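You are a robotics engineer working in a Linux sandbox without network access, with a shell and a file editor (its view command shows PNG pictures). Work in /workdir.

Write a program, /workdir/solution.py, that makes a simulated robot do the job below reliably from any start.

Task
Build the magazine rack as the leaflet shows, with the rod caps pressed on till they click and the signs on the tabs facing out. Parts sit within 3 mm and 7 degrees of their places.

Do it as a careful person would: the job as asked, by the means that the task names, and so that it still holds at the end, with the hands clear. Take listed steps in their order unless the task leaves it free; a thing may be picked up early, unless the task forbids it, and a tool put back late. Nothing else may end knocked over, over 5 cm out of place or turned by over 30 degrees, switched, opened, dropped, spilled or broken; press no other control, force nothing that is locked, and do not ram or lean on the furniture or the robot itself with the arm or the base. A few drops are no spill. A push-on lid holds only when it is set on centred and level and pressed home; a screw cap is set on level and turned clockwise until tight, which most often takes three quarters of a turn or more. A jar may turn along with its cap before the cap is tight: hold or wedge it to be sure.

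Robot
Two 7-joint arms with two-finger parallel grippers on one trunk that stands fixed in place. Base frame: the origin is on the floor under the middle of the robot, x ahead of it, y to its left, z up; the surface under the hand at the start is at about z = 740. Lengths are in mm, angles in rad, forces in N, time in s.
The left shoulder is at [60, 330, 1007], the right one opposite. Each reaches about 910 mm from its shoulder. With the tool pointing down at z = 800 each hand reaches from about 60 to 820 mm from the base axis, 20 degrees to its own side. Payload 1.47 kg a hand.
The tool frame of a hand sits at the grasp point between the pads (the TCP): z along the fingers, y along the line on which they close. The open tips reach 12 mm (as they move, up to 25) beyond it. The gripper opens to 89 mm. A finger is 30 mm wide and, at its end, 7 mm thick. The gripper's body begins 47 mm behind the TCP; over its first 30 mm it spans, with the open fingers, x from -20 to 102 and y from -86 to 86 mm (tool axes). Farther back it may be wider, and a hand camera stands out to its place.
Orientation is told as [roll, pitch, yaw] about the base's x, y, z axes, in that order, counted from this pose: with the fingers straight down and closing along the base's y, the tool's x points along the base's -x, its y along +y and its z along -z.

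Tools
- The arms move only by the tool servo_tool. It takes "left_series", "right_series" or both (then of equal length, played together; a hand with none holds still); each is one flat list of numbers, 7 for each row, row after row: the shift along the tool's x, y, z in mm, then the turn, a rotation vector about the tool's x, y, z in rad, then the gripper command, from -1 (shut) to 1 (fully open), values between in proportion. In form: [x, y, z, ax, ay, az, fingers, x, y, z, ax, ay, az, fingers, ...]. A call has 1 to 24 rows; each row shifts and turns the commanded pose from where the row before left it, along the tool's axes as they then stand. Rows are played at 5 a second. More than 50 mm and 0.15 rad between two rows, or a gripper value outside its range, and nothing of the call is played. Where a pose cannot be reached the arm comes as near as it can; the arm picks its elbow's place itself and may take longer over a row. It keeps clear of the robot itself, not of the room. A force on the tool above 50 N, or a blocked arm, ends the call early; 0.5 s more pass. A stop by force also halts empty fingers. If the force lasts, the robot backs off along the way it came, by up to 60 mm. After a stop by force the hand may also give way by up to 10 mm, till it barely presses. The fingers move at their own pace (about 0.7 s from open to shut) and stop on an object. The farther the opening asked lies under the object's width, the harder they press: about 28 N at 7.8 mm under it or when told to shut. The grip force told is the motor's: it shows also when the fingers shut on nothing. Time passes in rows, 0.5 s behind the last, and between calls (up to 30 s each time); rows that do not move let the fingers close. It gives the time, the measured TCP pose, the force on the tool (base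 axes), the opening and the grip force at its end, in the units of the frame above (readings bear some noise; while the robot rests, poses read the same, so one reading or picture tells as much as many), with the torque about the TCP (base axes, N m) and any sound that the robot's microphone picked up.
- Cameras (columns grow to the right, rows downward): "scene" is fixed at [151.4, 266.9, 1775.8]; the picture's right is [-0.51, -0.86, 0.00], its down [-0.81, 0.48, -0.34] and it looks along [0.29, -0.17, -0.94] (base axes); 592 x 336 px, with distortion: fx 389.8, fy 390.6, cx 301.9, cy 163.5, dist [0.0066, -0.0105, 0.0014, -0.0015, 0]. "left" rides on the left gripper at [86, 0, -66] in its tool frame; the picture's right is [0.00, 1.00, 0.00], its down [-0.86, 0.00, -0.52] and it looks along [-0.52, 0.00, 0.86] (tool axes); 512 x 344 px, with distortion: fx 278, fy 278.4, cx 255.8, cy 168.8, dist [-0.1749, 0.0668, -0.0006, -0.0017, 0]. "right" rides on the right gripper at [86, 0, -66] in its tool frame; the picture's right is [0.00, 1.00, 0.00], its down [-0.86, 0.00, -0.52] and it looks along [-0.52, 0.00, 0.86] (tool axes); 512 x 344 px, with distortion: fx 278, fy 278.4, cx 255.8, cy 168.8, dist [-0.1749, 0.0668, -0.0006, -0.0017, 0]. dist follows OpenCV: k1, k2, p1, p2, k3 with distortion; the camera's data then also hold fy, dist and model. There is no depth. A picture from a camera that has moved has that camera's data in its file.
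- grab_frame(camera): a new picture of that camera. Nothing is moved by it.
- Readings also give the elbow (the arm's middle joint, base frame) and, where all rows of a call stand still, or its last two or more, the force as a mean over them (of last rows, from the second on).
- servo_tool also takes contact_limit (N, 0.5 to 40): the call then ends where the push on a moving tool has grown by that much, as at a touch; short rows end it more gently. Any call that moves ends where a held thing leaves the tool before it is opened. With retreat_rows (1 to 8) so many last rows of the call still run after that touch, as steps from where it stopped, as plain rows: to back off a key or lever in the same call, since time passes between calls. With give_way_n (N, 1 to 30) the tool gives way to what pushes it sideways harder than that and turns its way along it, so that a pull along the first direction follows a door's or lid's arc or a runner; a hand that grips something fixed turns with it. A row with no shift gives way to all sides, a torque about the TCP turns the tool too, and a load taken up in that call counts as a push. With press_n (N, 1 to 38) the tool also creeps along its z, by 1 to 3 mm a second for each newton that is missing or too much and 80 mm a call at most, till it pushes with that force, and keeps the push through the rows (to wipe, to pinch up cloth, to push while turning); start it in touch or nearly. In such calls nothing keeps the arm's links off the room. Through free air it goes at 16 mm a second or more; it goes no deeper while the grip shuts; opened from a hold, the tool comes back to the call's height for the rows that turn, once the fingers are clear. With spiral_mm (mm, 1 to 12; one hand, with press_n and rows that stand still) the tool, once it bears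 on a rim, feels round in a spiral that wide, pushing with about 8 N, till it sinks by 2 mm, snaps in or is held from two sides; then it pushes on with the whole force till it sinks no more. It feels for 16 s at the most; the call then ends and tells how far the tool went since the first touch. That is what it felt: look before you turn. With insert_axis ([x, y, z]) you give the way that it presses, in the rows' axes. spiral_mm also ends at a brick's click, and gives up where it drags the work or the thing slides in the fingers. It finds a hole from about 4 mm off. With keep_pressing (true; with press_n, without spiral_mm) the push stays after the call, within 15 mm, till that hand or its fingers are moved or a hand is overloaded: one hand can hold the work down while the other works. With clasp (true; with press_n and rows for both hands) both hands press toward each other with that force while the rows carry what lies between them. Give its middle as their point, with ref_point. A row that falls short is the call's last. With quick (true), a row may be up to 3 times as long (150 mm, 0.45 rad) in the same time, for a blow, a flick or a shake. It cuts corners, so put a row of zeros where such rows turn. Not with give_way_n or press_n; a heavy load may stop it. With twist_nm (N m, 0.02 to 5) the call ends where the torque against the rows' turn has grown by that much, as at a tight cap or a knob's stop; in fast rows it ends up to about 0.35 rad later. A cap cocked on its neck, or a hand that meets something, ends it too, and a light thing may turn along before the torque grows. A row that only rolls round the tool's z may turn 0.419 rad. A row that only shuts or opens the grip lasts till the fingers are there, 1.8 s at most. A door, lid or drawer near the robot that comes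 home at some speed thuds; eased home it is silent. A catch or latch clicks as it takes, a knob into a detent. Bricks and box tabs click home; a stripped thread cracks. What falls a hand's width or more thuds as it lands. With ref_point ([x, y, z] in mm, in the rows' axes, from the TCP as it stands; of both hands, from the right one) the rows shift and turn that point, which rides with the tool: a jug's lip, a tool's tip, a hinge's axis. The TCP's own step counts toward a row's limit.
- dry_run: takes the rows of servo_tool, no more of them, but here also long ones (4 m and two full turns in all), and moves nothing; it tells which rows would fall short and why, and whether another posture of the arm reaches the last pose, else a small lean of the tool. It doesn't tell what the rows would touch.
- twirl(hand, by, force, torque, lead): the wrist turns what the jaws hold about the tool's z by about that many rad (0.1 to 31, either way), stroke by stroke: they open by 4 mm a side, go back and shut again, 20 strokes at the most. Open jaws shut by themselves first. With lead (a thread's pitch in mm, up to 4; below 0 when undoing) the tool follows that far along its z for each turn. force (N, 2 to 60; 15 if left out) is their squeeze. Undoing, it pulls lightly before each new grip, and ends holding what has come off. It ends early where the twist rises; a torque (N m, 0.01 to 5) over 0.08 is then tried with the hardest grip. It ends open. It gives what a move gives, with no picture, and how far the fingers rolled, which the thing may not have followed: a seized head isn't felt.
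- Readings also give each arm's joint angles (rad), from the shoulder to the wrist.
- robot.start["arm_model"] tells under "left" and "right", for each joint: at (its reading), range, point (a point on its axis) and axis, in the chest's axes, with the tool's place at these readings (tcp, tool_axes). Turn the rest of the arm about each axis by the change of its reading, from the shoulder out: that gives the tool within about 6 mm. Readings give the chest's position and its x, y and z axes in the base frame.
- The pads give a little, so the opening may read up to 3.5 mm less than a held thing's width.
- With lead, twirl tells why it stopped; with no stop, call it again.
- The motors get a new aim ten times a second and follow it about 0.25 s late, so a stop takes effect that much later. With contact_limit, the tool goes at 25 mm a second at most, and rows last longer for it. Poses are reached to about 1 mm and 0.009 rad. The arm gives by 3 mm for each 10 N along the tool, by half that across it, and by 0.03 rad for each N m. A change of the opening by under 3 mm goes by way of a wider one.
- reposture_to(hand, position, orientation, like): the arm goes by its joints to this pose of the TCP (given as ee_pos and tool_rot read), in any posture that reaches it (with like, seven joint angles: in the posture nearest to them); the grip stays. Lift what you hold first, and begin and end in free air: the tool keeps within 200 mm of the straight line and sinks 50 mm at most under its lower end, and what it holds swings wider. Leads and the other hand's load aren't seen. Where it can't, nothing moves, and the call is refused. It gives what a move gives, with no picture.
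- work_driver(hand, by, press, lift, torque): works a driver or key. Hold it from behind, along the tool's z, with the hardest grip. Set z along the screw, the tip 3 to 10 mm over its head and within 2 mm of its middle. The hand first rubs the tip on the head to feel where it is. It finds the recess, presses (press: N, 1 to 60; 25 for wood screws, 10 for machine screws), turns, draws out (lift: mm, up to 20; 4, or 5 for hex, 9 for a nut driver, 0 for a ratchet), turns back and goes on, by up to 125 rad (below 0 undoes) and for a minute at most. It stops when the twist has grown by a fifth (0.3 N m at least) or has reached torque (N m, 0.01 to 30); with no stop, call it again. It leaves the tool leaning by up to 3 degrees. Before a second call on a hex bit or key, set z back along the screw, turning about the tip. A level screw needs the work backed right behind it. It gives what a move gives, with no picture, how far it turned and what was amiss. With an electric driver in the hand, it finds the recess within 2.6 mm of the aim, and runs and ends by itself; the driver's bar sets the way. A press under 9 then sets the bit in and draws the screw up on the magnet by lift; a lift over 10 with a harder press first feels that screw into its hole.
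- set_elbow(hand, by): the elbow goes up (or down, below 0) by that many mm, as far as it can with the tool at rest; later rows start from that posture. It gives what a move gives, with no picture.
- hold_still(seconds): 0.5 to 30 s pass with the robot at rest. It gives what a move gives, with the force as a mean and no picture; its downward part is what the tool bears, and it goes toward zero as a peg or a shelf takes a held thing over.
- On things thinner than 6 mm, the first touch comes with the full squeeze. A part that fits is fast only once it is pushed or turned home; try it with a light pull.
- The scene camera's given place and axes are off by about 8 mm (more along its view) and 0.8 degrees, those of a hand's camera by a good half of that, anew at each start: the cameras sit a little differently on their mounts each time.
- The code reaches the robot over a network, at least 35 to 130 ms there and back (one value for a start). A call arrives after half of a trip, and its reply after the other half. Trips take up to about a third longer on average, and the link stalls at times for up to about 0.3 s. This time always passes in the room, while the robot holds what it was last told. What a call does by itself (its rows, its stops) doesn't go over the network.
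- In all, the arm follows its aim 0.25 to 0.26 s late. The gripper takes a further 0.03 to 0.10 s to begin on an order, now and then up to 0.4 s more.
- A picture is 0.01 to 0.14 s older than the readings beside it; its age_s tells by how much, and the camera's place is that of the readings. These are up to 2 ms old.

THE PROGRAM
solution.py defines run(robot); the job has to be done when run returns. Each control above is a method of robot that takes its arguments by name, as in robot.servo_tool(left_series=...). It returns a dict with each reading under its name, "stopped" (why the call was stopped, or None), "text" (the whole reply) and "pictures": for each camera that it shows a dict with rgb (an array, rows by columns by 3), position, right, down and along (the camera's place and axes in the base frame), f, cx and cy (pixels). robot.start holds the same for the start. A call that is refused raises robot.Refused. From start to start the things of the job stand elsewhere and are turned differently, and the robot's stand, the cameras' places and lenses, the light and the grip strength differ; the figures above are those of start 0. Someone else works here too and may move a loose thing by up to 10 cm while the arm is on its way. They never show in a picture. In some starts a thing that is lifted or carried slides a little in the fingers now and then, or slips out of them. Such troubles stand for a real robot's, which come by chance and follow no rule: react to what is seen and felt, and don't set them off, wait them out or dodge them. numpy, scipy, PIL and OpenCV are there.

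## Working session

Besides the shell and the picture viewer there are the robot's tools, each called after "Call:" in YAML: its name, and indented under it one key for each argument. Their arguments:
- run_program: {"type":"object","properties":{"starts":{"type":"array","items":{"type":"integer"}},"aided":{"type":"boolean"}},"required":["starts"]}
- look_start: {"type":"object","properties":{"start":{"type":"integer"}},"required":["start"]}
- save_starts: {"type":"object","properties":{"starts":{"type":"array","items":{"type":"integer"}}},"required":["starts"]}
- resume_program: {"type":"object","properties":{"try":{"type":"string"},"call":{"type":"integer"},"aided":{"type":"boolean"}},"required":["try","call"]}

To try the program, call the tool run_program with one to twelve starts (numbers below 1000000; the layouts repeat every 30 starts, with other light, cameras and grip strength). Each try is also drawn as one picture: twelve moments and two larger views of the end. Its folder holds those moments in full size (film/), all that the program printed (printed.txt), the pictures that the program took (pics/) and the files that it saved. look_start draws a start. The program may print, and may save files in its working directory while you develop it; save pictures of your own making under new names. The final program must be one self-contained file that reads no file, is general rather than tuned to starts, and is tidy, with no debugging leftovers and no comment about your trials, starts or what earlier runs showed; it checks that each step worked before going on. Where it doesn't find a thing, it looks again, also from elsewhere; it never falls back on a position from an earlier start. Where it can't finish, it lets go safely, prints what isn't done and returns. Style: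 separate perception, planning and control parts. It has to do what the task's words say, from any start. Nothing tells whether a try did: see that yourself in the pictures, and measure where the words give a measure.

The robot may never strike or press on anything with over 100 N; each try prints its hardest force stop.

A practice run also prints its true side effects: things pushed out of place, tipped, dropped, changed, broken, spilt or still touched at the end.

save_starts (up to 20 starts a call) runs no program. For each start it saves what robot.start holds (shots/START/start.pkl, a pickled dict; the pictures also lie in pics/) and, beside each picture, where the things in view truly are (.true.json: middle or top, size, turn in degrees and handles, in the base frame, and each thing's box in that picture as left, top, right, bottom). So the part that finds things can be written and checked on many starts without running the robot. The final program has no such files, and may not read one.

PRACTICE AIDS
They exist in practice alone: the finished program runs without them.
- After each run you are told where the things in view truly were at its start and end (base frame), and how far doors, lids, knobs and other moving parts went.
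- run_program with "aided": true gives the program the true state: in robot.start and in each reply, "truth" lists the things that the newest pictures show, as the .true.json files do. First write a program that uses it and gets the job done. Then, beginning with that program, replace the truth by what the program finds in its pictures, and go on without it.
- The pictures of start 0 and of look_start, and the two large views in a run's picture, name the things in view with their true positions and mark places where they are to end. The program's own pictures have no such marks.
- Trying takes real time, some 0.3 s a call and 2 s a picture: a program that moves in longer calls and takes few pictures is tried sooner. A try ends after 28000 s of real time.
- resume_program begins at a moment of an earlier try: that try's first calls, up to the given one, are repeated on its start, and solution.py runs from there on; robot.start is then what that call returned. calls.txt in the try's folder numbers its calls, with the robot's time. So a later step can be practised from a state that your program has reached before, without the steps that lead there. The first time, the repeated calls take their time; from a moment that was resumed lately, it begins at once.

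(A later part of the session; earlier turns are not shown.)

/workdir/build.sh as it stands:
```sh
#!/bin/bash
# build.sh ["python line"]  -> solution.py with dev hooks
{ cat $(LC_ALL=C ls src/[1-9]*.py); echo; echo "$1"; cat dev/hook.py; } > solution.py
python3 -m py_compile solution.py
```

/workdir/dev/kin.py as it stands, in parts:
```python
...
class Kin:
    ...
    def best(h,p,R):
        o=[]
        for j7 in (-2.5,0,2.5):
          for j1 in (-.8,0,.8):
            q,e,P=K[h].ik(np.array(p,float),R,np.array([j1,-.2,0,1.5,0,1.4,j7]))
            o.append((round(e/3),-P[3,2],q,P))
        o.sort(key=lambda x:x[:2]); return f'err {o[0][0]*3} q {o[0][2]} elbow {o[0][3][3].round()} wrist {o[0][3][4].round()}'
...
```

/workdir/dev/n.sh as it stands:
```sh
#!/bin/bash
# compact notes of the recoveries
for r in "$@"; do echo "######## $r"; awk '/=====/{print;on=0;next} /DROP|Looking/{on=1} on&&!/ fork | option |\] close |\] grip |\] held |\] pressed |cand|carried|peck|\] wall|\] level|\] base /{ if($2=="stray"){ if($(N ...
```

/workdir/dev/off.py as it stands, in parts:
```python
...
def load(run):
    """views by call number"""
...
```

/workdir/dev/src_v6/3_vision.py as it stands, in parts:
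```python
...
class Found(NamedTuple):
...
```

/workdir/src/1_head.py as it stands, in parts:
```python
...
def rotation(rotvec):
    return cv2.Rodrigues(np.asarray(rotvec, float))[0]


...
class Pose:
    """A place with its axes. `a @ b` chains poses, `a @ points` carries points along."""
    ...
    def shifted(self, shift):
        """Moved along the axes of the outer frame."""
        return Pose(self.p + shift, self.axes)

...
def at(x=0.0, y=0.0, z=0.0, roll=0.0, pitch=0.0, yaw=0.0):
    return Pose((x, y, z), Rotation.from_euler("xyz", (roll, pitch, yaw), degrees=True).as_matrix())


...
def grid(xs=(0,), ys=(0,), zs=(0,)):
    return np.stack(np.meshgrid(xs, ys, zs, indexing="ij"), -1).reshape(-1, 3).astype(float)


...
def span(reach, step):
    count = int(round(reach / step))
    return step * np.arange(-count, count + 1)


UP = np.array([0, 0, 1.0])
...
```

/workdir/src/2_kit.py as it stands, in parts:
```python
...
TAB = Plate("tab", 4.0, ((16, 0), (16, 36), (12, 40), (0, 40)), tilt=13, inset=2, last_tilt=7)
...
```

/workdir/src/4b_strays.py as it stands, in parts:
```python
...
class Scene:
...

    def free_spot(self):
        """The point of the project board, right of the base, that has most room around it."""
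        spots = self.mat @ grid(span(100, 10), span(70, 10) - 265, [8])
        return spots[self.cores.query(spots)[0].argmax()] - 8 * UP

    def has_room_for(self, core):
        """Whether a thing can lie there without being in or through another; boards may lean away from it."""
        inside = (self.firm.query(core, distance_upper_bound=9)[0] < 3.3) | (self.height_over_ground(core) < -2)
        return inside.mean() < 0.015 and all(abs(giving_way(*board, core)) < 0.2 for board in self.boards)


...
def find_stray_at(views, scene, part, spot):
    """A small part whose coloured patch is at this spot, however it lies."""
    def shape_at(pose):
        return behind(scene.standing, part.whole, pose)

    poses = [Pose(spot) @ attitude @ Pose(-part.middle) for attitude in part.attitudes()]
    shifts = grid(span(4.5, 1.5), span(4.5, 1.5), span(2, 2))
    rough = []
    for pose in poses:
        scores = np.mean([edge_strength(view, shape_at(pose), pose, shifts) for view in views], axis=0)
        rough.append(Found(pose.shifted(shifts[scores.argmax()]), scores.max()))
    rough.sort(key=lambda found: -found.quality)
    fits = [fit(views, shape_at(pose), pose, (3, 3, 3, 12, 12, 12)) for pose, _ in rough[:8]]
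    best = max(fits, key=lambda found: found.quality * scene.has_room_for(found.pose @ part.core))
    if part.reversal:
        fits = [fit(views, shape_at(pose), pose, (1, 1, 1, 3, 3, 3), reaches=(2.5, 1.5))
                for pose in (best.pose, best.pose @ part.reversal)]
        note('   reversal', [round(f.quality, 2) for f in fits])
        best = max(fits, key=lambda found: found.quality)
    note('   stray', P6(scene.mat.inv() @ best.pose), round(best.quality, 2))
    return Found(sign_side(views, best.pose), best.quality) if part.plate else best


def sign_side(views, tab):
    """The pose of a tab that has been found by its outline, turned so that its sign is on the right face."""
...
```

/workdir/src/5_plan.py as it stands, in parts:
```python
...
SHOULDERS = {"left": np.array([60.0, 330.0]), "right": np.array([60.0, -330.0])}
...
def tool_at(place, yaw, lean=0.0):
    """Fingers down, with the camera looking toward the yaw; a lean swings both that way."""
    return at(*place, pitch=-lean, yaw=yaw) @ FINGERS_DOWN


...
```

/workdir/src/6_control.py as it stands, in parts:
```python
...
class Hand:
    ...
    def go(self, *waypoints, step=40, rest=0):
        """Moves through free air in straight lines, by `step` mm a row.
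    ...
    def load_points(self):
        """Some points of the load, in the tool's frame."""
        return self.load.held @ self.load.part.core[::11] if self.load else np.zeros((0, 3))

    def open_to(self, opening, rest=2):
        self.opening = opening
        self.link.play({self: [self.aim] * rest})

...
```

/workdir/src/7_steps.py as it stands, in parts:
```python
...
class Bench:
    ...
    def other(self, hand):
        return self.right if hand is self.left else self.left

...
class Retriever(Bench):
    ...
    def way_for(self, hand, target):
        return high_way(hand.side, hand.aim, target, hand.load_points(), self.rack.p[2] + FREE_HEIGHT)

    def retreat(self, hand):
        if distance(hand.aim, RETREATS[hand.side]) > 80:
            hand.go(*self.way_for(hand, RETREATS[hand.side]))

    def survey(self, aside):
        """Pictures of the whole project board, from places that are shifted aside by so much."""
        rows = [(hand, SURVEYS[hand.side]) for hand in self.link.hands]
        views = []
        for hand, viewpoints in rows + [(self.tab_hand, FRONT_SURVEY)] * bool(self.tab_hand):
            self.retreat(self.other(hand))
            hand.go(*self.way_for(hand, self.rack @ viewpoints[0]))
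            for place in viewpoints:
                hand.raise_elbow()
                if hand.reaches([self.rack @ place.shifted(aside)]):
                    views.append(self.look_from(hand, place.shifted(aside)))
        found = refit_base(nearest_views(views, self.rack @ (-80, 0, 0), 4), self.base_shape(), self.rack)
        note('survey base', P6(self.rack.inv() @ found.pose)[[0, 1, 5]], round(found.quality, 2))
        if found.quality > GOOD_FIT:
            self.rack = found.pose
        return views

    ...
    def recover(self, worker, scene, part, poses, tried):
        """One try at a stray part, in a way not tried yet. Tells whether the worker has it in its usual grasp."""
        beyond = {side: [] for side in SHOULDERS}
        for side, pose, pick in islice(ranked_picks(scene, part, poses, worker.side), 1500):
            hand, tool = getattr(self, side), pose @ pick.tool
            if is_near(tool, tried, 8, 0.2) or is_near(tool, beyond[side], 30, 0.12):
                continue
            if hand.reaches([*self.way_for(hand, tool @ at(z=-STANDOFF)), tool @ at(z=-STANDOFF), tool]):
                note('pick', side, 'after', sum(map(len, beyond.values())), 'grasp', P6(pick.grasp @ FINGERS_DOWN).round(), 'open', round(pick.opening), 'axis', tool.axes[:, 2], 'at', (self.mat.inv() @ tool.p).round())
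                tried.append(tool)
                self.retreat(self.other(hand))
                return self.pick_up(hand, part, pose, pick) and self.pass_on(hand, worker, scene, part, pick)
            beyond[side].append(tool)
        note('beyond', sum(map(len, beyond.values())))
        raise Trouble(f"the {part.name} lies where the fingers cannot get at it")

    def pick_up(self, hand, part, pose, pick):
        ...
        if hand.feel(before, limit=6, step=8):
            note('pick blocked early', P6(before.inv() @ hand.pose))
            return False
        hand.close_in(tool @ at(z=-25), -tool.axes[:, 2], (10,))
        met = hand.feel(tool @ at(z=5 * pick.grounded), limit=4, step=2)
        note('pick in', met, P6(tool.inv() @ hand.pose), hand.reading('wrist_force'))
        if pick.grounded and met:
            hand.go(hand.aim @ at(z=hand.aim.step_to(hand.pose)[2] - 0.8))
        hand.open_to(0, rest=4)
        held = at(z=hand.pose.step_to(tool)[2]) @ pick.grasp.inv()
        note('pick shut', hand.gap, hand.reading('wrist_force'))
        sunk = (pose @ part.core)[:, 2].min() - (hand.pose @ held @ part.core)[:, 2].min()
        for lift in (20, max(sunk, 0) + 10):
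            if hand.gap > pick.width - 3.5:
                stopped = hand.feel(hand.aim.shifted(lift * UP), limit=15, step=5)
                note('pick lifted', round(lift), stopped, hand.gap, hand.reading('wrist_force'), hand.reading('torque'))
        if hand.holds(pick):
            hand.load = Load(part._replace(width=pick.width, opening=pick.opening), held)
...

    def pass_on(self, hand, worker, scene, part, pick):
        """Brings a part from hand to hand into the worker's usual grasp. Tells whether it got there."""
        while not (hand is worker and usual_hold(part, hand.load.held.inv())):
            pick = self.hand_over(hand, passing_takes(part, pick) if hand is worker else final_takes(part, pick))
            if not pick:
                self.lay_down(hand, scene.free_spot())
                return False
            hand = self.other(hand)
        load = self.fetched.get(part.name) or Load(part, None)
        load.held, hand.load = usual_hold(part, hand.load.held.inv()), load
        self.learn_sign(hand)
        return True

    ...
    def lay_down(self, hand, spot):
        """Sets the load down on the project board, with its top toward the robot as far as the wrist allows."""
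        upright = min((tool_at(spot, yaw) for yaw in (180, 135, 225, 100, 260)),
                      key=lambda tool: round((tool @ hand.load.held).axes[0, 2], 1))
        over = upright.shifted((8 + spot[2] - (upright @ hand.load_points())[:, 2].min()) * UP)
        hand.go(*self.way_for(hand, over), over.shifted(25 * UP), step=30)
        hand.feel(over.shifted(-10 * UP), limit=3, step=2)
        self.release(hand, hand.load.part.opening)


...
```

Call:
run_program:
  starts: [0,3,13]

```text
start 0: the program ran to its end; ended at 494 s after 402 calls; force stops 0; side effects: none; picture: runs/034_start0/film.png
truly, at the start (base frame, mm): end board middle [465.0, 467.0, 829.0], turned -90.0 degrees; divider middle [465.0, 515.0, 811.0], turned -90.0 degrees; divider middle [465.0, 419.0, 811.0], turned -90.0 degrees; divider middle [465.0, 323.0, 811.0], turned -90.0 degrees; end board middle [465.0, 371.0, 829.0], turned -90.0 degrees; tie rod middle [515.0, -105.0, 767.0], turned 0.0 degrees; tie rod middle [585.0, -105.0, 767.0], turned 0.0 degrees; season tab middle [355.0, -131.0, 769.0], turned -90.0 degrees; season tab middle [355.0, -5.0, 769.0], turned -90.0 degrees; season tab middle [355.0, -194.0, 769.0], turned -90.0 degrees; season tab middle [355.0, -68.0, 769.0], turned -90.0 degrees; rod cap middle [440.0, -59.0, 760.0], turned -90.0 degrees; rod cap middle [440.0, -139.0, 760.0], turned -90.0 degrees; rack base middle [465.0, 160.0, 759.0], turned -90.0 degrees; rack project board middle [465.0, 160.0, 754.0], turned -90.0 degrees; rack leaflet middle [815.0, 245.0, 873.0], turned -100.0 degrees
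truly, at the end (base frame, mm): end board middle [465.0, 467.0, 829.0], turned -90.0 degrees; divider middle [465.0, 515.0, 811.0], turned -90.0 degrees; divider middle [465.0, 419.0, 811.0], turned -90.0 degrees; divider middle [465.0, 323.0, 811.0], turned -90.0 degrees; end board middle [465.0, 371.0, 829.0], turned -90.0 degrees; tie rod middle [515.0, -105.0, 767.0], turned 0.0 degrees; tie rod middle [585.0, -105.0, 767.0], turned 0.0 degrees; season tab middle [331.0, 222.0, 779.0], turned -90.0 degrees; season tab middle [331.0, 179.0, 779.0], turned -90.0 degrees; season tab middle [355.0, -194.0, 769.0], turned -90.0 degrees; season tab middle [355.0, -68.0, 769.0], turned -90.0 degrees; rod cap middle [440.0, -59.0, 760.0], turned -90.0 degrees; rod cap middle [440.0, -139.0, 760.0], turned -90.0 degrees; rack base middle [465.0, 159.0, 759.0], turned -90.0 degrees; rack project board middle [465.0, 160.0, 754.0], turned -90.0 degrees
Looking again, since the green tab has left the fingers.
Looking again, since the green tab could not be taken from its holder.
Looking again, since the pink tab has left the fingers.
Looking again, since the pink tab has left the fingers.
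The rack is built.

start 3: the program ran to its end; ended at 674 s after 488 calls; force stops 0; side effects: none; picture: runs/034_start3/film.png
truly, at the start (base frame, mm): end board middle [465.0, 367.0, 829.0], turned -90.0 degrees; divider middle [465.0, 415.0, 811.0], turned -90.0 degrees; divider middle [465.0, 319.0, 811.0], turned -90.0 degrees; divider middle [465.0, 223.0, 811.0], turned -90.0 degrees; end board middle [465.0, 271.0, 829.0], turned -90.0 degrees; tie rod middle [516.0, -205.0, 767.0], turned 0.0 degrees; tie rod middle [586.0, -205.0, 767.0], turned 0.0 degrees; season tab middle [355.0, -231.0, 769.0], turned -90.0 degrees; season tab middle [355.0, -105.0, 769.0], turned -90.0 degrees; season tab middle [355.0, -294.0, 769.0], turned -90.0 degrees; season tab middle [355.0, -168.0, 769.0], turned -90.0 degrees; rod cap middle [440.0, -159.0, 760.0], turned -90.0 degrees; rod cap middle [440.0, -239.0, 760.0], turned -90.0 degrees; rack base middle [465.0, 60.0, 759.0], turned -90.0 degrees; rack project board middle [465.0, 60.0, 754.0], turned -90.0 degrees; rack leaflet middle [784.0, 187.0, 873.0], turned -93.0 degrees
truly, at the end (base frame, mm): end board middle [465.0, 367.0, 829.0], turned -90.0 degrees; divider middle [465.0, 415.0, 811.0], turned -90.0 degrees; divider middle [465.0, 319.0, 811.0], turned -90.0 degrees; divider middle [465.0, 223.0, 811.0], turned -90.0 degrees; end board middle [465.0, 271.0, 829.0], turned -90.0 degrees; tie rod middle [516.0, -205.0, 767.0], turned 0.0 degrees; tie rod middle [586.0, -205.0, 767.0], turned 0.0 degrees; season tab middle [331.0, 122.0, 779.0], turned -91.0 degrees; season tab middle [331.0, 80.0, 779.0], turned -90.0 degrees; season tab middle [355.0, -294.0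, 769.0], turned -90.0 degrees; season tab middle [355.0, -168.0, 769.0], turned -90.0 degrees; rod cap middle [440.0, -159.0, 760.0], turned -89.0 degrees; rod cap middle [440.0, -239.0, 760.0], turned -89.0 degrees; rack base middle [465.0, 60.0, 759.0], turned -90.0 degrees; rack project board middle [465.0, 60.0, 754.0], turned -90.0 degrees
Looking again, since the green tab has left the fingers.
Looking again, since the green tab has left the fingers.
Looking again, since the green tab has left the fingers.
Looking again, since the pink tab has left the fingers.
The rack is built.

start 13: the program ran to its end; ended at 1103 s after 815 calls; force stops 1, the hardest at 50 N; side effects: none; picture: runs/034_start13/film.png
truly, at the start (base frame, mm): end board middle [415.0, 467.0, 829.0], turned -90.0 degrees; divider middle [415.0, 515.0, 811.0], turned -90.0 degrees; divider middle [415.0, 419.0, 811.0], turned -90.0 degrees; divider middle [415.0, 323.0, 811.0], turned -90.0 degrees; end board middle [415.0, 371.0, 829.0], turned -90.0 degrees; tie rod middle [466.0, -105.0, 767.0], turned 0.0 degrees; tie rod middle [536.0, -105.0, 767.0], turned 0.0 degrees; season tab middle [305.0, -131.0, 769.0], turned -90.0 degrees; season tab middle [305.0, -5.0, 769.0], turned -90.0 degrees; season tab middle [305.0, -194.0, 769.0], turned -90.0 degrees; season tab middle [305.0, -68.0, 769.0], turned -90.0 degrees; rod cap middle [390.0, -59.0, 760.0], turned -90.0 degrees; rod cap middle [390.0, -139.0, 760.0], turned -90.0 degrees; rack base middle [415.0, 160.0, 759.0], turned -90.0 degrees; rack project board middle [415.0, 160.0, 754.0], turned -90.0 degrees; rack leaflet middle [732.0, 131.0, 873.0], turned -94.0 degrees
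truly, at the end (base frame, mm): end board middle [415.0, 467.0, 829.0], turned -90.0 degrees; divider middle [415.0, 515.0, 811.0], turned -90.0 degrees; divider middle [415.0, 419.0, 811.0], turned -90.0 degrees; divider middle [415.0, 323.0, 811.0], turned -90.0 degrees; end board middle [415.0, 371.0, 829.0], turned -90.0 degrees; tie rod middle [466.0, -105.0, 767.0], turned 0.0 degrees; tie rod middle [536.0, -105.0, 767.0], turned 0.0 degrees; season tab middle [334.0, -94.0, 751.0], turned 90.0 degrees; season tab middle [305.0, -5.0, 769.0], turned -90.0 degrees; season tab middle [305.0, -194.0, 769.0], turned -90.0 degrees; season tab middle [305.0, -68.0, 769.0], turned -90.0 degrees; rod cap middle [390.0, -59.0, 760.0], turned -91.0 degrees; rod cap middle [390.0, -139.0, 760.0], turned -91.0 degrees; rack base middle [415.0, 160.0, 759.0], turned -90.0 degrees; rack project board middle [415.0, 160.0, 754.0], turned -90.0 degrees
Looking again, since the green tab has left the fingers.
Looking again, since the green tab has left the fingers.
Stopped at: green tab, since the green tab could not be got back.
Not done: green tab, pink tab
```

```bash
cd /workdir; W=170 dev/n.sh 034_start{0,3,13} | grep -v "=====\|reversal\|survey base\| stray \|sign\|lifted 20\|Looking" | head -90
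```

```text
######## 034_start0
[39] DROP green tab [328.37 34.57 805.16 -0.03 0. 89.77]
[104] strays []
[193] strays [('green tab', [-136.59, -126.73, 1.35, 0.17, 1.04, 89.85])]
[194] pick right after 0 grasp [ -0. 7. 46. 0. -13. -90.] open 48 axis [ 0.22 -0.02 -0.97] at [-144. -126. 47.]
[199] pick in False [-0.45 -0.36 -0.04 0.05 0.05 0.24] [-0.1, -0.7, 0.3]
[200] pick shut 31.8 [1.1, 0.0, 0.5]
[202] pick lifted 10 False 31.8 [0.1, -0.4, 0.5] [0.0, 0.02, -0.02]
[230] DROP pink tab [326.32 -4.87 805.11 0.04 0.11 90.15]
[296] strays []
[308] DROP pink tab [328.34 111.92 805.62 -0.28 0.17 90.36]
[373] strays [('pink tab', [-136.92, -47.66, 21.56, -0.8, 1.42, 90.81])]
[374] pick right after 0 grasp [ -0. 7. 43. 0. -13. -90.] open 48 axis [ 0.24 -0.02 -0.97] at [-144. -47. 64.]
[379] pick in False [ 0.51 -0.13 0.06 0.04 -0.02 0.17] [0.5, 0.4, 0.0]
[380] pick shut 32.0 [0.0, 0.0, 0.4]
[382] pick lifted 10 False 32.0 [-0.2, 0.0, -0.3] [0.0, 0.0, -0.01]
######## 034_start3
[40] DROP green tab [ 327.45 -206.82 804.06 0.05 0. 89.83]
[106] strays []
[118] DROP green tab [329. -88.05 805.45 0.19 0.11 90.26]
[184] strays []
[196] DROP green tab [328.28 52.43 805.51 -0.03 -0.28 90.18]
[262] strays [('green tab', [-166.7, -42.67, 4.37, -104.78, -10.6, 57.13])]
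[263] pick left after 0 grasp [ -0. -23. 20. 90. -90. 0.] open 45 axis [ 0.31 0.01 -0.95] at [-190. -32. 22.]
[268] pick in True [ 0.7 -0.61 2.03 -0.15 -0.18 -0.09] [0.3, 0.8, 1.4]
[270] pick shut 31.8 [-1.9, -1.3, 2.9]
[272] pick lifted 10 False 31.8 [0.5, 0.3, 0.2] [0.0, -0.01, -0.01]
[340] strays [('green tab', [-51.12, -265.8, 1.5, -84.95, 1.73, 89.6])]
[341] pick right after 0 grasp [ -0. -26. 6. 0. -75. 90.] open 45 axis [ 0.17 -0.03 -0.98] at [ -55. -265. 28.]
[347] pick in True [-0.21 0.16 1.32 0.03 -0.04 -0.28] [-0.1, -0.8, 0.5]
[349] pick shut 32.1 [-0.5, 0.2, 3.1]
[351] pick lifted 10 False 32.1 [-0.4, -1.3, 0.0] [-0.04, 0.01, -0.01]
[353] handover right 0 [ -0. 7.53 46.63 0. -13. -90. ] [ 400. -164.93 1069.97 0. -44. 90. ] [ 400. -114.86 1087.36 -0. -44. -90. ]
[360] taken False [ 0.12 0.36 -0.12 -0.03 -0.12 -0.15] 32.1 [-1.2, -0.3, -0.1] [-0.07, 0.06, -0.04]
[392] DROP pink tab [328.71 -12.27 806.15 0.06 0.11 90.15]
[459] strays [('pink tab', [-136.67, -66.55, 21.21, -0.25, -0.56, 90.95])]
[460] pick left after 0 grasp [ -0. 7. 43. 0. -13. -90.] open 48 axis [ 0.23 0.01 -0.97] at [-143. -67. 64.]
[465] pick in False [-0.05 0.75 -0.23 0.06 0.08 0.26] [-1.0, 0.4, 0.0]
[466] pick shut 32.1 [-0.8, -0.1, -0.1]
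[468] pick lifted 10 False 32.1 [0.4, 0.2, -0.6] [0.03, 0.02, 0.01]
######## 034_start13
[39] DROP green tab [ 303.69 -130.32 806.51 -0.13 0.11 89.63]
[105] strays [('green tab', [-108.3, -290.43, 13.19, 106.69, -0.35, 89.84])]
[107] pick right after 1 grasp [ 0. 23. 20. -90. 90. 0.] open 45 axis [-0.29 0.01 -0.96] at [ -82. -291. 30.]
[112] pick in False [ 0.27 -0.49 2.63 -0.02 -0.05 0.27] [0.7, -2.4, 2.7]
[113] pick shut 32.1 [0.7, -1.0, 5.6]
[115] pick lifted 10 False 32.1 [0.2, 0.1, -0.5] [-0.01, -0.04, 0.02]
[183] strays [('green tab', [-72.37, -174.3, 2.86, 90.17, 4.66, 9.32])]
[184] pick right after 0 grasp [ 0. 23. 20. 90. 0. 180.] open 53 axis [-0.08 -0.01 -1. ] at [ -67. -194. 25.]
[189] pick in True [-0.41 -0.29 1.63 -0.13 0.12 0.13] [-0.2, -0.2, 0.4]
[191] pick shut 39.9 [1.1, -0.2, 4.8]
[193] pick lifted 10 False 39.9 [-1.1, 0.3, -1.1] [0.02, -0.01, -0.01]
[260] strays [('green tab', [-74.55, -190.53, 3.02, 90.46, 5.12, 3.28])]
[261] pick right after 0 grasp [ 0. 23. 20. 90. 0. 180.] open 53 axis [-0.09 0. -1. ] at [ -71. -211. 25.]
[266] pick in True [-0.2 0.33 1.45 -0.07 0.01 0.1 ] [-0.9, -0.4, 0.7]
[268] pick shut 0.1 [-0.1, -0.6, 0.3]
[331] strays [('green tab', [-73.98, -183.48, 2.93, 90.59, 5.19, 2.9])]
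[332] pick right after 0 grasp [-10. 23. 20. 90. 0. 180.] open 53 axis [-0.09 0.01 -1. ] at [ -81. -204. 26.]
[337] pick in True [ 0.34 -1.36 2.09 0.07 -0.04 0.02] [-0.5, 0.4, 0.9]
[339] pick shut 39.7 [-0.9, -1.2, 3.6]
[341] pick lifted 10 False 39.7 [0.7, 0.8, -0.3] [0.01, -0.01, 0.02]
[409] strays [('green tab', [-48.77, -271.85, 1.93, 86.48, 1.63, -79.61])]
[411] pick right after 1 grasp [ 0. 23. 20. -90. -90. 0.] open 45 axis [-0.07 0.02 -1. ] at [ -67. -276. 26.]
[416] pick in True [-1.42 -1.55 1.26 0.16 0.17 -0.08] [-0.1, 0.0, -0.1]
[418] pick shut 31.8 [0.2, 0.2, 0.3]
[420] pick lifted 10 False 31.8 [-0.1, 0.4, -0.6] [0.04, 0.04, -0.01]
[486] strays [('green tab', [-49.36, -333.93, 1.75, 87.68, 1.25, -90.22])]
[487] pick right after 0 grasp [ 0. 23. 20. -90. -90. 0.] open 45 axis [-0.04 0.02 -1. ] at [ -68. -334. 26.]
[492] pick in True [-0.57 -0.16 1.27 -0.3 0.19 -0.07] [0.4, 0.5, 0.2]
[494] pick shut 32.0 [-0.2, 0.5, 0.8]
[496] pick lifted 10 False 32.0 [0.4, 0.6, -0.7] [0.02, -0.01, 0.01]
[562] strays [('green tab', [-50.0, -254.95, 2.06, 88.89, 0.15, -90.31])]
[563] pick right after 0 grasp [ 0. 23. 20. -90. -90. 0.] open 45 axis [-0.02 0. -1. ] at [ -70. -255. 26.]
[568] pick in True [ 1.56 -0.62 1.95 -0.18 0.24 -0.09] [-0.6, 0.0, 0.1]
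[570] pick shut 31.8 [-0.7, -0.7, 2.7]
[572] pick lifted 10 False 31.8 [0.0, 0.0, -0.2] [0.0, -0.02, -0.01]
[640] strays [('green tab', [-52.3, -334.24, 1.74, 87.8, 1.48, -89.92])]
[641] pick right after 0 grasp [ -0. 23. 30. -90. -90. 0.] open 45 axis [-0.04 0.03 -1. ] at [ -81. -335. 26.]
[646] pick in True [-0.49 -1.59 1.44 -0.01 -0.05 -0.06] [-0.1, 0.0, -0.5]
[648] pick shut 32.2 [0.0, -0.5, 1.8]
[650] pick lifted 10 False 32.2 [0.0, -0.2, 0.2] [-0.02, 0.0, -0.01]
[718] strays [('green tab', [-40.2, -254.53, 1.54, 86.82, 0.81, -90.03])]
[720] pick right after 1 grasp [ 0. 23. 20. -90. -90. 0.] open 45 axis [-0.06 0.01 -1. ] at [ -59. -255. 26.]
[725] pick in True [-0.57 -1.35 1.19 -0.04 0.13 -0.07] [0.6, 0.8, 0.1]
[727] pick shut 32.2 [-0.7, 0.0, 1.4]
[729] pick lifted 10 False 32.2 [0.1, 0.4, 0.0] [-0.01, 0.0, -0.03]
[797] strays [('green tab', [-50.79, -334.74, 1.57, 88.09, 1.76, -90.19])]
[799] pick right after 1 grasp [ 0. 23. 10. -90. -90. 0.] open 45 axis [-0.03 0.03 -1. ] at [ -60. -335. 25.]
[804] pick in True [ 0.7 -0.02 0.45 -0.01 0.18 -0.03] [0.6, 0.3, 1.2]
[806] pick shut 31.9 [-1.2, -0.6, -0.1]
```

```bash
cd /workdir; for r in 034_start13 033_start0; do n=$(grep -m1 "stops so far" runs/$r/trace.txt | cut -d' ' -f1); awk -v n=$n '$1>=n-2 && $1<=n+1' runs/$r/trace.txt | cut -c1-420; done; grep -c set_e runs/034*/trace.txt; grep -h set_e runs/034_start3/trace.txt | head -3 | cut -c1-200
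```

```text
266 servo {'contact_limit': 4} t363.7 r n16 [343.2, -50.8, 772.9] [  -0.4   -5.2 -176.8] F[-0.9, -0.4, 0.7] T[-0.02, -0.03, -0.01] g52.4 e1283 stopped in row 16 (right hand): the force on the tool changed by as much as was asked; the commanded pose now lies on the row's line, as far along as the tool got
267 servo  t364.5 r n1 [344.1, -50.4, 773.0] [  -0.4   -5.2 -176.7] F[-0.1, 0.3, 0.5] T[-0.02, 0.0, -0.02] g52.4 e1286
268 servo  t365.8 r n4 [346.6, -52.2, 778.4] [  -0.3   -4.8 -176.9] F[-0.1, -0.6, 0.3] T[-0.01, -0.02, -0.01] g0.1 e1289 stops so far: 1, the hardest at 50 N stopped in row 2 (right hand): the force on the tool passed its limit at 50 N (the readings are from after the stop); the commanded pose is now the measured one
269 servo  t367.1 r n2 [346.7, -52.2, 779.2] [  -0.4   -4.7 -176.9] F[0.4, 0.3, -0.6] T[0.02, 0.01, 0.0] g53.2 e1289 stops so far: 1, the hardest at 50 N
577 servo {'contact_limit': 4} t879.8 r n15 [383.9, -165.6, 776.8] [  -2.3  -15.8 -177.7] F[-0.4, 0.4, 0.3] T[0.0, -0.03, 0.0] g45.3 e1284 stopped in row 15 (right hand): the force on the tool changed by as much as was asked; the commanded pose now lies on the row's line, as far along as the tool got
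578 servo  t880.6 r n1 [385.9, -165.2, 778.1] [  -2.4  -15.8 -177.7] F[1.0, 0.3, -0.2] T[0.01, 0.03, 0.02] g45.3 e1284
579 servo  t882.0 r n4 [386.4, -165.5, 781.2] [  -2.5  -15.7 -177.5] F[0.5, 0.0, 0.2] T[0.05, 0.02, -0.01] g0.1 e1283 stops so far: 1, the hardest at 50 N stopped in row 2 (right hand): the force on the tool passed its limit at 50 N (the readings are from after the stop); the commanded pose is now the measured one
580 servo  t883.4 r n2 [386.9, -166.0, 781.5] [  -2.5  -15.7 -177.6] F[0.2, -1.0, 0.8] T[0.01, 0.03, -0.01] g45.2 e1283 stops so far: 1, the hardest at 50 N
runs/034_start0/trace.txt:1
runs/034_start13/trace.txt:28
runs/034_start3/trace.txt:11
84 set_e {'by': 200} t120.4 l n0 [310.4, -279.7, 990.5] [ 0.2 13.   1.9] F[0.0, -0.5, -0.4] T[0.0, 0.04, 0.02] g88.7 e1123 left hand out of reach, approached as far as the arm can: row 1
88 set_e {'by': 200} t123.6 l n0 [309.4, -280.8, 988.1] [ 0.3 13.   1.5] F[-0.1, 0.5, 0.0] T[0.0, -0.01, 0.01] g88.7 e1113 left hand out of reach, approached as far as the arm can: row 1
162 set_e {'by': 200} t204.8 l n0 [311.2, -279.8, 990.5] [ 0.3 13.   2.3] F[-0.2, -0.4, 0.8] T[0.0, -0.01, 0.02] g89.0 e1116 left hand out of reach, approached as far as the arm can: row 1
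```

```bash
cd /workdir; for r in 034_start0 034_start13 034_start3; do awk '/ e[0-9]+/{match($0,/ e[0-9]+/); e=substr($0,RSTART+2,RLENGTH-2); if($2=="set_e") printf "%s>%s ", p, e; p=e}' runs/$r/trace.txt; echo; done; grep -c "every row is in reach" runs/034_start13/trace.txt; grep "dry_r" runs/034_start13/trace.txt | grep -v "every row" | cut -c1-200 | head -5
```

```text
1174>1265 
1156>1173 1180>1265 1179>1181 1139>1166 1172>1176 1158>1162 1117>1272 1166>1172 1161>1168 1169>1173 1160>1166 1079>1271 1165>1181 1152>1172 1166>1180 1157>1170 1164>1181 1150>1167 1154>1251 1133>1168 1161>1174 1157>1159 1152>1248 1138>1170 1174>1178 1152>1166 1149>1255 1134>1171 
1104>1123 1113>1113 1110>1116 1117>1116 1106>1118 1114>1114 1101>1123 1107>1107 1176>1253 1112>1116 1119>1119 
190
106 dry_r  left hand would fall short: row 6, 7, 8, 9, 10, 11 (row 6: the arm would meet the other arm; short by 90.0 mm and 0.401 rad; no clear posture reaches the last pose from here; it does with t
410 dry_r  right hand would fall short: row 10 (row 10: joint 4 at its end (1 is at the shoulder); short by 130.0 mm and 0.0 rad; another posture of the arm reaches the last pose)
719 dry_r  left hand would fall short: row 5, 6, 7, 8, 9, 10, 11 (row 5: the arm would meet the other arm; short by 22.0 mm and 0.052 rad; another posture of the arm reaches the last pose)
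798 dry_r  left hand would fall short: row 5, 6, 7, 8, 9, 10, 11 (row 5: the arm would meet the other arm; short by 77.0 mm and 0.314 rad; no clear posture reaches the last pose from here)
```

```bash
cd /workdir; cat >> dev/sub.py <<'EOF'
def sub(f,a,b):
    import glob
    f=glob.glob(f'/workdir/src/{f}_*.py')[0]
    s=open(f).read(); assert s.count(a)==1,(f,s.count(a),a); open(f,'w').write(s.replace(a,b))
def cut(f,a,b,new):
    import glob
    f=glob.glob(f'/workdir/src/{f}_*.py')[0]
    s=open(f).read(); i=s.index(a); j=s.index(b,i) if b else len(s); open(f,'w').write(s[:i]+new+s[j:])
EOF
python3 - <<'EOF'
exec(open('dev/sub.py').read())
sub('7','''        beyond = {side: [] for side in SHOULDERS}
''','''        beyond = {side: [] for side in SHOULDERS}
        for hand in self.link.hands:
            self.retreat(hand)
''')
sub('7','''                self.retreat(self.other(hand))
                return self.pick_up''','''                return self.pick_up''')
sub('7','''        hand.open_to(0, rest=4)
        held = at(z''','''        for opening in (pick.width + 4, pick.width - 5):
            hand.open_to(opening, rest=3)
        if hand.gap > pick.width - 3.5:
            hand.open_to(0)
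        held = at(z''')
cut('7','        upright = min((tool_at(spot','        hand.go(*self.way_for(hand, over)','''        upright = min((tool_at((0, 0, 0), yaw) for yaw in (180, 135, 225, 100, 260)),
                      key=lambda tool: round((tool @ hand.load.held).axes[0, 2], 1))
        points = upright @ hand.load_points()
        over = upright.shifted(spot + 8 * UP - (*points[:, :2].mean(0), points[:, 2].min()))
''')
cut('4b','    def free_spot(self):','    def has_room_for','''    def free_spot(self, leaving):
        """The point of the project board, right of the base, that has most room around it once a part has left."""
        owner = self.owners[self.cores.query(leaving)[1]]
        spots, around = grid(span(110, 10), span(80, 10) - 265, [5]), grid(span(30, 10), span(30, 10))
        room = KDTree(self.cores.data[self.owners != owner]).query(self.mat @ (spots[:, None] + around))[0]
        return self.mat @ (spots[room.min(1).argmax()] * (1, 1, 0))

''')
sub('7',"self.pass_on(hand, worker, scene, part, pick)\n","self.pass_on(hand, worker, part, pick, spot)\n")
sub('7',"                tried.append(tool)\n","                tried.append(tool)\n                spot = scene.free_spot(pose @ part.middle)\n")
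sub('7',"def pass_on(self, hand, worker, scene, part, pick):\n        \"\"\"Brings a part from hand to hand into the worker's usual grasp. Tells whether it got there.\"\"\"","def pass_on(self, hand, worker, part, pick, spot):\n        \"\"\"Brings a part from hand to hand into the worker's usual grasp, and tells so, or else lays it on the spot.\"\"\"")
sub('7',"self.lay_down(hand, scene.free_spot())","self.lay_down(hand, spot)")
sub('4b','''    return Found(sign_side(views, best.pose), best.quality) if part.plate else best
''','''    return Found(sign_side(views, levelled(best.pose)), best.quality) if part.plate else best


def levelled(tab):
    """A tab that is nearly flat lies quite flat, since no step on the table is that low."""
    middle = tab @ at(z=TAB.height / 2)
    tilt = np.cross(middle.axes[:, 1], UP) * np.sign(middle.axes[2, 1])
    if np.linalg.norm(tilt) > 0.11:
        return tab
    return Pose(middle.p, rotation(tilt) @ middle.axes) @ at(z=-TAB.height / 2)
''')
EOF
./build.sh "import warnings; warnings.filterwarnings('ignore','Gimbal'); ONLY=('base','divider','end board'); DROP=dict(parts=('divider','end board'),p=0.4,rows=(3,34),seed=3)"
```

```text
(no output)
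```

Call:
run_program:
  starts: [1,2,4,5,10,29]

```text
start 1: the program ran to its end; ended at 318 s after 192 calls; force stops 0; side effects: rack divider1 is still touched; picture: runs/035_start1/film.png
truly, at the start (base frame, mm): end board middle [415.0, 517.0, 829.0], turned -90.0 degrees; divider middle [415.0, 565.0, 811.0], turned -90.0 degrees; divider middle [415.0, 469.0, 811.0], turned -90.0 degrees; divider middle [415.0, 373.0, 811.0], turned -90.0 degrees; end board middle [415.0, 421.0, 829.0], turned -90.0 degrees; tie rod middle [465.0, -55.0, 767.0], turned 0.0 degrees; tie rod middle [535.0, -55.0, 767.0], turned 0.0 degrees; season tab middle [305.0, -81.0, 769.0], turned -90.0 degrees; season tab middle [305.0, 45.0, 769.0], turned -90.0 degrees; season tab middle [305.0, -144.0, 769.0], turned -90.0 degrees; season tab middle [305.0, -18.0, 769.0], turned -90.0 degrees; rod cap middle [390.0, -9.0, 760.0], turned -90.0 degrees; rod cap middle [390.0, -89.0, 760.0], turned -90.0 degrees; rack base middle [415.0, 210.0, 759.0], turned -90.0 degrees; rack leaflet middle [762.0, 327.0, 873.0], turned -101.0 degrees; rack project board middle [415.0, 210.0, 754.0], turned -90.0 degrees
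truly, at the end (base frame, mm): end board middle [415.0, 517.0, 829.0], turned -90.0 degrees; divider middle [493.0, -54.0, 894.0], turned 90.0 degrees; divider middle [426.0, 252.0, 821.0], turned -90.0 degrees; divider middle [427.0, 210.0, 821.0], turned -90.0 degrees; end board middle [415.0, 421.0, 829.0], turned -90.0 degrees; tie rod middle [464.0, -55.0, 767.0], turned 180.0 degrees; tie rod middle [535.0, -55.0, 767.0], turned 0.0 degrees; season tab middle [305.0, -81.0, 769.0], turned -90.0 degrees; season tab middle [305.0, 45.0, 769.0], turned -90.0 degrees; season tab middle [305.0, -144.0, 769.0], turned -90.0 degrees; season tab middle [305.0, -18.0, 769.0], turned -90.0 degrees; rod cap middle [390.0, -9.0, 760.0], turned -90.0 degrees; rod cap middle [390.0, -89.0, 760.0], turned -90.0 degrees; rack base middle [415.0, 210.0, 759.0], turned -90.0 degrees; rack project board middle [415.0, 210.0, 754.0], turned -90.0 degrees
Looking again, since the divider has left the fingers.
Stopped at: divider 3, since the left hand did not get through: out of reach.
Not done: divider 3, end board 1, end board 2
The left hand is not clear, since the left hand did not get through: out of reach

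start 2: the program ran to its end; ended at 368 s after 238 calls; force stops 0; side effects: none; picture: runs/035_start2/film.png
truly, at the start (base frame, mm): end board middle [465.0, 417.0, 829.0], turned -90.0 degrees; divider middle [465.0, 465.0, 811.0], turned -90.0 degrees; divider middle [465.0, 369.0, 811.0], turned -90.0 degrees; divider middle [465.0, 273.0, 811.0], turned -90.0 degrees; end board middle [465.0, 321.0, 829.0], turned -90.0 degrees; tie rod middle [516.0, -155.0, 767.0], turned 0.0 degrees; tie rod middle [586.0, -155.0, 767.0], turned 0.0 degrees; season tab middle [355.0, -181.0, 769.0], turned -90.0 degrees; season tab middle [355.0, -55.0, 769.0], turned -90.0 degrees; season tab middle [355.0, -244.0, 769.0], turned -90.0 degrees; season tab middle [355.0, -118.0, 769.0], turned -90.0 degrees; rod cap middle [440.0, -109.0, 760.0], turned -90.0 degrees; rod cap middle [440.0, -189.0, 760.0], turned -90.0 degrees; rack base middle [465.0, 110.0, 759.0], turned -90.0 degrees; rack project board middle [465.0, 110.0, 754.0], turned -90.0 degrees; rack leaflet middle [792.0, 68.0, 873.0], turned -87.0 degrees
truly, at the end (base frame, mm): end board middle [476.0, 194.0, 839.0], turned -90.0 degrees; divider middle [476.0, 68.0, 821.0], turned -90.0 degrees; divider middle [477.0, 110.0, 821.0], turned -90.0 degrees; divider middle [477.0, 152.0, 821.0], turned -90.0 degrees; end board middle [477.0, 26.0, 839.0], turned -90.0 degrees; tie rod middle [515.0, -155.0, 767.0], turned 0.0 degrees; tie rod middle [585.0, -155.0, 767.0], turned 0.0 degrees; season tab middle [355.0, -181.0, 769.0], turned -90.0 degrees; season tab middle [355.0, -55.0, 769.0], turned -90.0 degrees; season tab middle [355.0, -244.0, 769.0], turned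 -90.0 degrees; season tab middle [355.0, -118.0, 769.0], turned -90.0 degrees; rod cap middle [440.0, -189.0, 760.0], turned -90.0 degrees; rack base middle [465.0, 110.0, 759.0], turned -90.0 degrees; rack project board middle [465.0, 110.0, 754.0], turned -90.0 degrees; rack leaflet middle [792.0, 68.0, 873.0], turned -87.0 degrees
Looking again, since the end board has left the fingers.
The rack is built.

start 4: the program ran to its end; ended at 437 s after 268 calls; force stops 0; side effects: none; picture: runs/035_start4/film.png
truly, at the start (base frame, mm): end board middle [465.0, 317.0, 829.0], turned -90.0 degrees; divider middle [465.0, 365.0, 811.0], turned -90.0 degrees; divider middle [465.0, 269.0, 811.0], turned -90.0 degrees; divider middle [465.0, 173.0, 811.0], turned -90.0 degrees; end board middle [465.0, 221.0, 829.0], turned -90.0 degrees; tie rod middle [516.0, -255.0, 767.0], turned 0.0 degrees; tie rod middle [586.0, -255.0, 767.0], turned 0.0 degrees; season tab middle [355.0, -281.0, 769.0], turned -90.0 degrees; season tab middle [355.0, -155.0, 769.0], turned -90.0 degrees; season tab middle [355.0, -344.0, 769.0], turned -90.0 degrees; season tab middle [355.0, -218.0, 769.0], turned -90.0 degrees; rod cap middle [440.0, -209.0, 760.0], turned -90.0 degrees; rod cap middle [440.0, -289.0, 760.0], turned -90.0 degrees; rack base middle [465.0, 10.0, 759.0], turned -90.0 degrees; rack project board middle [465.0, 10.0, 754.0], turned -90.0 degrees
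truly, at the end (base frame, mm): end board middle [465.0, 322.0, 829.0], turned -90.0 degrees; divider middle [471.0, 277.0, 799.0], turned -90.0 degrees; divider middle [477.0, 52.0, 821.0], turned -90.0 degrees; divider middle [465.0, 177.0, 812.0], turned -90.0 degrees; end board middle [465.0, 221.0, 829.0], turned -90.0 degrees; tie rod middle [516.0, -255.0, 767.0], turned 0.0 degrees; tie rod middle [586.0, -255.0, 767.0], turned 0.0 degrees; season tab middle [355.0, -281.0, 769.0], turned -90.0 degrees; season tab middle [355.0, -155.0, 769.0], turned -90.0 degrees; season tab middle [355.0, -344.0, 769.0], turned -90.0 degrees; season tab middle [355.0, -218.0, 769.0], turned -90.0 degrees; rod cap middle [440.0, -209.0, 760.0], turned -90.0 degrees; rod cap middle [440.0, -289.0, 760.0], turned -90.0 degrees
Looking again, since the divider has left the fingers.
Looking again, since the divider has left the fingers.
Stopped at: divider 2, since the divider is nowhere to be seen.
Not done: divider 2, divider 3, end board 1, end board 2

start 5: the program ran to its end; ended at 1004 s after 581 calls; force stops 0; side effects: none; picture: runs/035_start5/film.png
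truly, at the start (base frame, mm): end board middle [465.0, 367.0, 829.0], turned -90.0 degrees; divider middle [465.0, 415.0, 811.0], turned -90.0 degrees; divider middle [465.0, 319.0, 811.0], turned -90.0 degrees; divider middle [465.0, 223.0, 811.0], turned -90.0 degrees; end board middle [465.0, 271.0, 829.0], turned -90.0 degrees; tie rod middle [516.0, -205.0, 767.0], turned 0.0 degrees; tie rod middle [586.0, -205.0, 767.0], turned 0.0 degrees; season tab middle [355.0, -231.0, 769.0], turned -90.0 degrees; season tab middle [355.0, -105.0, 769.0], turned -90.0 degrees; season tab middle [355.0, -294.0, 769.0], turned -90.0 degrees; season tab middle [355.0, -168.0, 769.0], turned -90.0 degrees; rod cap middle [440.0, -159.0, 760.0], turned -90.0 degrees; rod cap middle [440.0, -239.0, 760.0], turned -90.0 degrees; rack base middle [465.0, 60.0, 759.0], turned -90.0 degrees; rack project board middle [465.0, 60.0, 754.0], turned -90.0 degrees
truly, at the end (base frame, mm): end board middle [465.0, 372.0, 829.0], turned -90.0 degrees; divider middle [476.0, 18.0, 821.0], turned -90.0 degrees; divider middle [476.0, 102.0, 821.0], turned -90.0 degrees; divider middle [476.0, 60.0, 821.0], turned -90.0 degrees; end board middle [553.0, -142.0, 874.0], turned -170.0 degrees; tie rod middle [515.0, -205.0, 767.0], turned 0.0 degrees; tie rod middle [590.0, -204.0, 770.0], turned 170.0 degrees; season tab middle [355.0, -231.0, 769.0], turned -90.0 degrees; season tab middle [355.0, -105.0, 769.0], turned -90.0 degrees; season tab middle [355.0, -294.0, 769.0], turned -90.0 degrees; season tab middle [355.0, -168.0, 769.0], turned -90.0 degrees; rod cap middle [440.0, -159.0, 760.0], turned -90.0 degrees; rod cap middle [440.0, -239.0, 760.0], turned -90.0 degrees
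Looking again, since the divider has left the fingers.
Looking again, since the divider has left the fingers.
Looking again, since the divider has left the fingers.
Looking again, since the divider has left the fingers.
Looking again, since the end board has left the fingers.
Stopped at: end board 1, since the end board is nowhere to be seen.
Not done: end board 1, end board 2

start 10: the program ran to its end; ended at 956 s after 581 calls; force stops 0; side effects: none; picture: runs/035_start10/film.png
truly, at the start (base frame, mm): end board middle [515.0, 367.0, 829.0], turned -90.0 degrees; divider middle [515.0, 415.0, 811.0], turned -90.0 degrees; divider middle [515.0, 319.0, 811.0], turned -90.0 degrees; divider middle [515.0, 223.0, 811.0], turned -90.0 degrees; end board middle [515.0, 271.0, 829.0], turned -90.0 degrees; tie rod middle [566.0, -205.0, 767.0], turned 0.0 degrees; tie rod middle [636.0, -205.0, 767.0], turned 0.0 degrees; season tab middle [405.0, -231.0, 769.0], turned -90.0 degrees; season tab middle [405.0, -105.0, 769.0], turned -90.0 degrees; season tab middle [405.0, -294.0, 769.0], turned -90.0 degrees; season tab middle [405.0, -168.0, 769.0], turned -90.0 degrees; rod cap middle [490.0, -159.0, 760.0], turned -90.0 degrees; rod cap middle [490.0, -239.0, 760.0], turned -90.0 degrees; rack base middle [515.0, 60.0, 759.0], turned -90.0 degrees; rack project board middle [515.0, 60.0, 754.0], turned -90.0 degrees
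truly, at the end (base frame, mm): end board middle [526.0, 143.0, 839.0], turned -90.0 degrees; divider middle [526.0, 60.0, 821.0], turned -90.0 degrees; divider middle [526.0, 98.0, 822.0], turned -90.0 degrees; divider middle [526.0, 22.0, 822.0], turned 90.0 degrees; end board middle [526.0, -25.0, 839.0], turned -90.0 degrees; tie rod middle [563.0, -205.0, 767.0], turned 0.0 degrees; tie rod middle [634.0, -205.0, 767.0], turned 0.0 degrees; season tab middle [406.0, -231.0, 769.0], turned -90.0 degrees; season tab middle [404.0, -105.0, 769.0], turned -90.0 degrees; season tab middle [404.0, -294.0, 769.0], turned -90.0 degrees; season tab middle [404.0, -168.0, 769.0], turned -90.0 degrees; rod cap middle [489.0, -159.0, 760.0], turned -89.0 degrees; rod cap middle [489.0, -239.0, 760.0], turned -97.0 degrees; rack base middle [514.0, 60.0, 759.0], turned -90.0 degrees; rack project board middle [514.0, 60.0, 754.0], turned -90.0 degrees; rack leaflet middle [857.0, 25.0, 873.0], turned -89.0 degrees
Looking again, since the divider has left the fingers.
Looking again, since the divider has left the fingers.
Looking again, since the divider has left the fingers.
Looking again, since the divider has left the fingers.
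Looking again, since the divider has left the fingers.
Looking again, since the end board has left the fingers.
The rack is built.

start 29: the program ran to its end; ended at 1519 s after 822 calls; force stops 0; side effects: none; picture: runs/035_start29/film.png
truly, at the start (base frame, mm): end board middle [465.0, 517.0, 829.0], turned -90.0 degrees; divider middle [465.0, 565.0, 811.0], turned -90.0 degrees; divider middle [465.0, 469.0, 811.0], turned -90.0 degrees; divider middle [465.0, 373.0, 811.0], turned -90.0 degrees; end board middle [465.0, 421.0, 829.0], turned -90.0 degrees; tie rod middle [515.0, -55.0, 767.0], turned 0.0 degrees; tie rod middle [585.0, -55.0, 767.0], turned 0.0 degrees; season tab middle [355.0, -81.0, 769.0], turned -90.0 degrees; season tab middle [355.0, 45.0, 769.0], turned -90.0 degrees; season tab middle [355.0, -144.0, 769.0], turned -90.0 degrees; season tab middle [355.0, -18.0, 769.0], turned -90.0 degrees; rod cap middle [440.0, -9.0, 760.0], turned -90.0 degrees; rod cap middle [440.0, -89.0, 760.0], turned -90.0 degrees; rack base middle [465.0, 210.0, 759.0], turned -90.0 degrees; rack project board middle [465.0, 210.0, 754.0], turned -90.0 degrees
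truly, at the end (base frame, mm): end board middle [500.0, 485.0, 768.0], turned -147.0 degrees; divider middle [484.0, 174.0, 821.0], turned -91.0 degrees; divider middle [485.0, 215.0, 821.0], turned -91.0 degrees; divider middle [486.0, 258.0, 821.0], turned -91.0 degrees; end board middle [483.0, 132.0, 839.0], turned -91.0 degrees; tie rod middle [518.0, -50.0, 767.0], turned -1.0 degrees; tie rod middle [588.0, -51.0, 767.0], turned -1.0 degrees; season tab middle [358.0, -73.0, 769.0], turned -91.0 degrees; season tab middle [360.0, 53.0, 769.0], turned -91.0 degrees; season tab middle [356.0, -136.0, 769.0], turned -91.0 degrees; season tab middle [359.0, -10.0, 769.0], turned -91.0 degrees; rod cap middle [444.0, -3.0, 760.0], turned -83.0 degrees; rod cap middle [442.0, -83.0, 760.0], turned -88.0 degrees; rack base middle [473.0, 216.0, 759.0], turned -91.0 degrees; rack project board middle [473.0, 216.0, 754.0], turned -91.0 degrees
Looking again, since the end board has left the fingers.
Looking again, since the end board has left the fingers.
Looking again, since the end board has left the fingers.
Looking again, since the end board has left the fingers.
Stopped at: end board 2, since the end board could not be got back.
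Not done: end board 2
```

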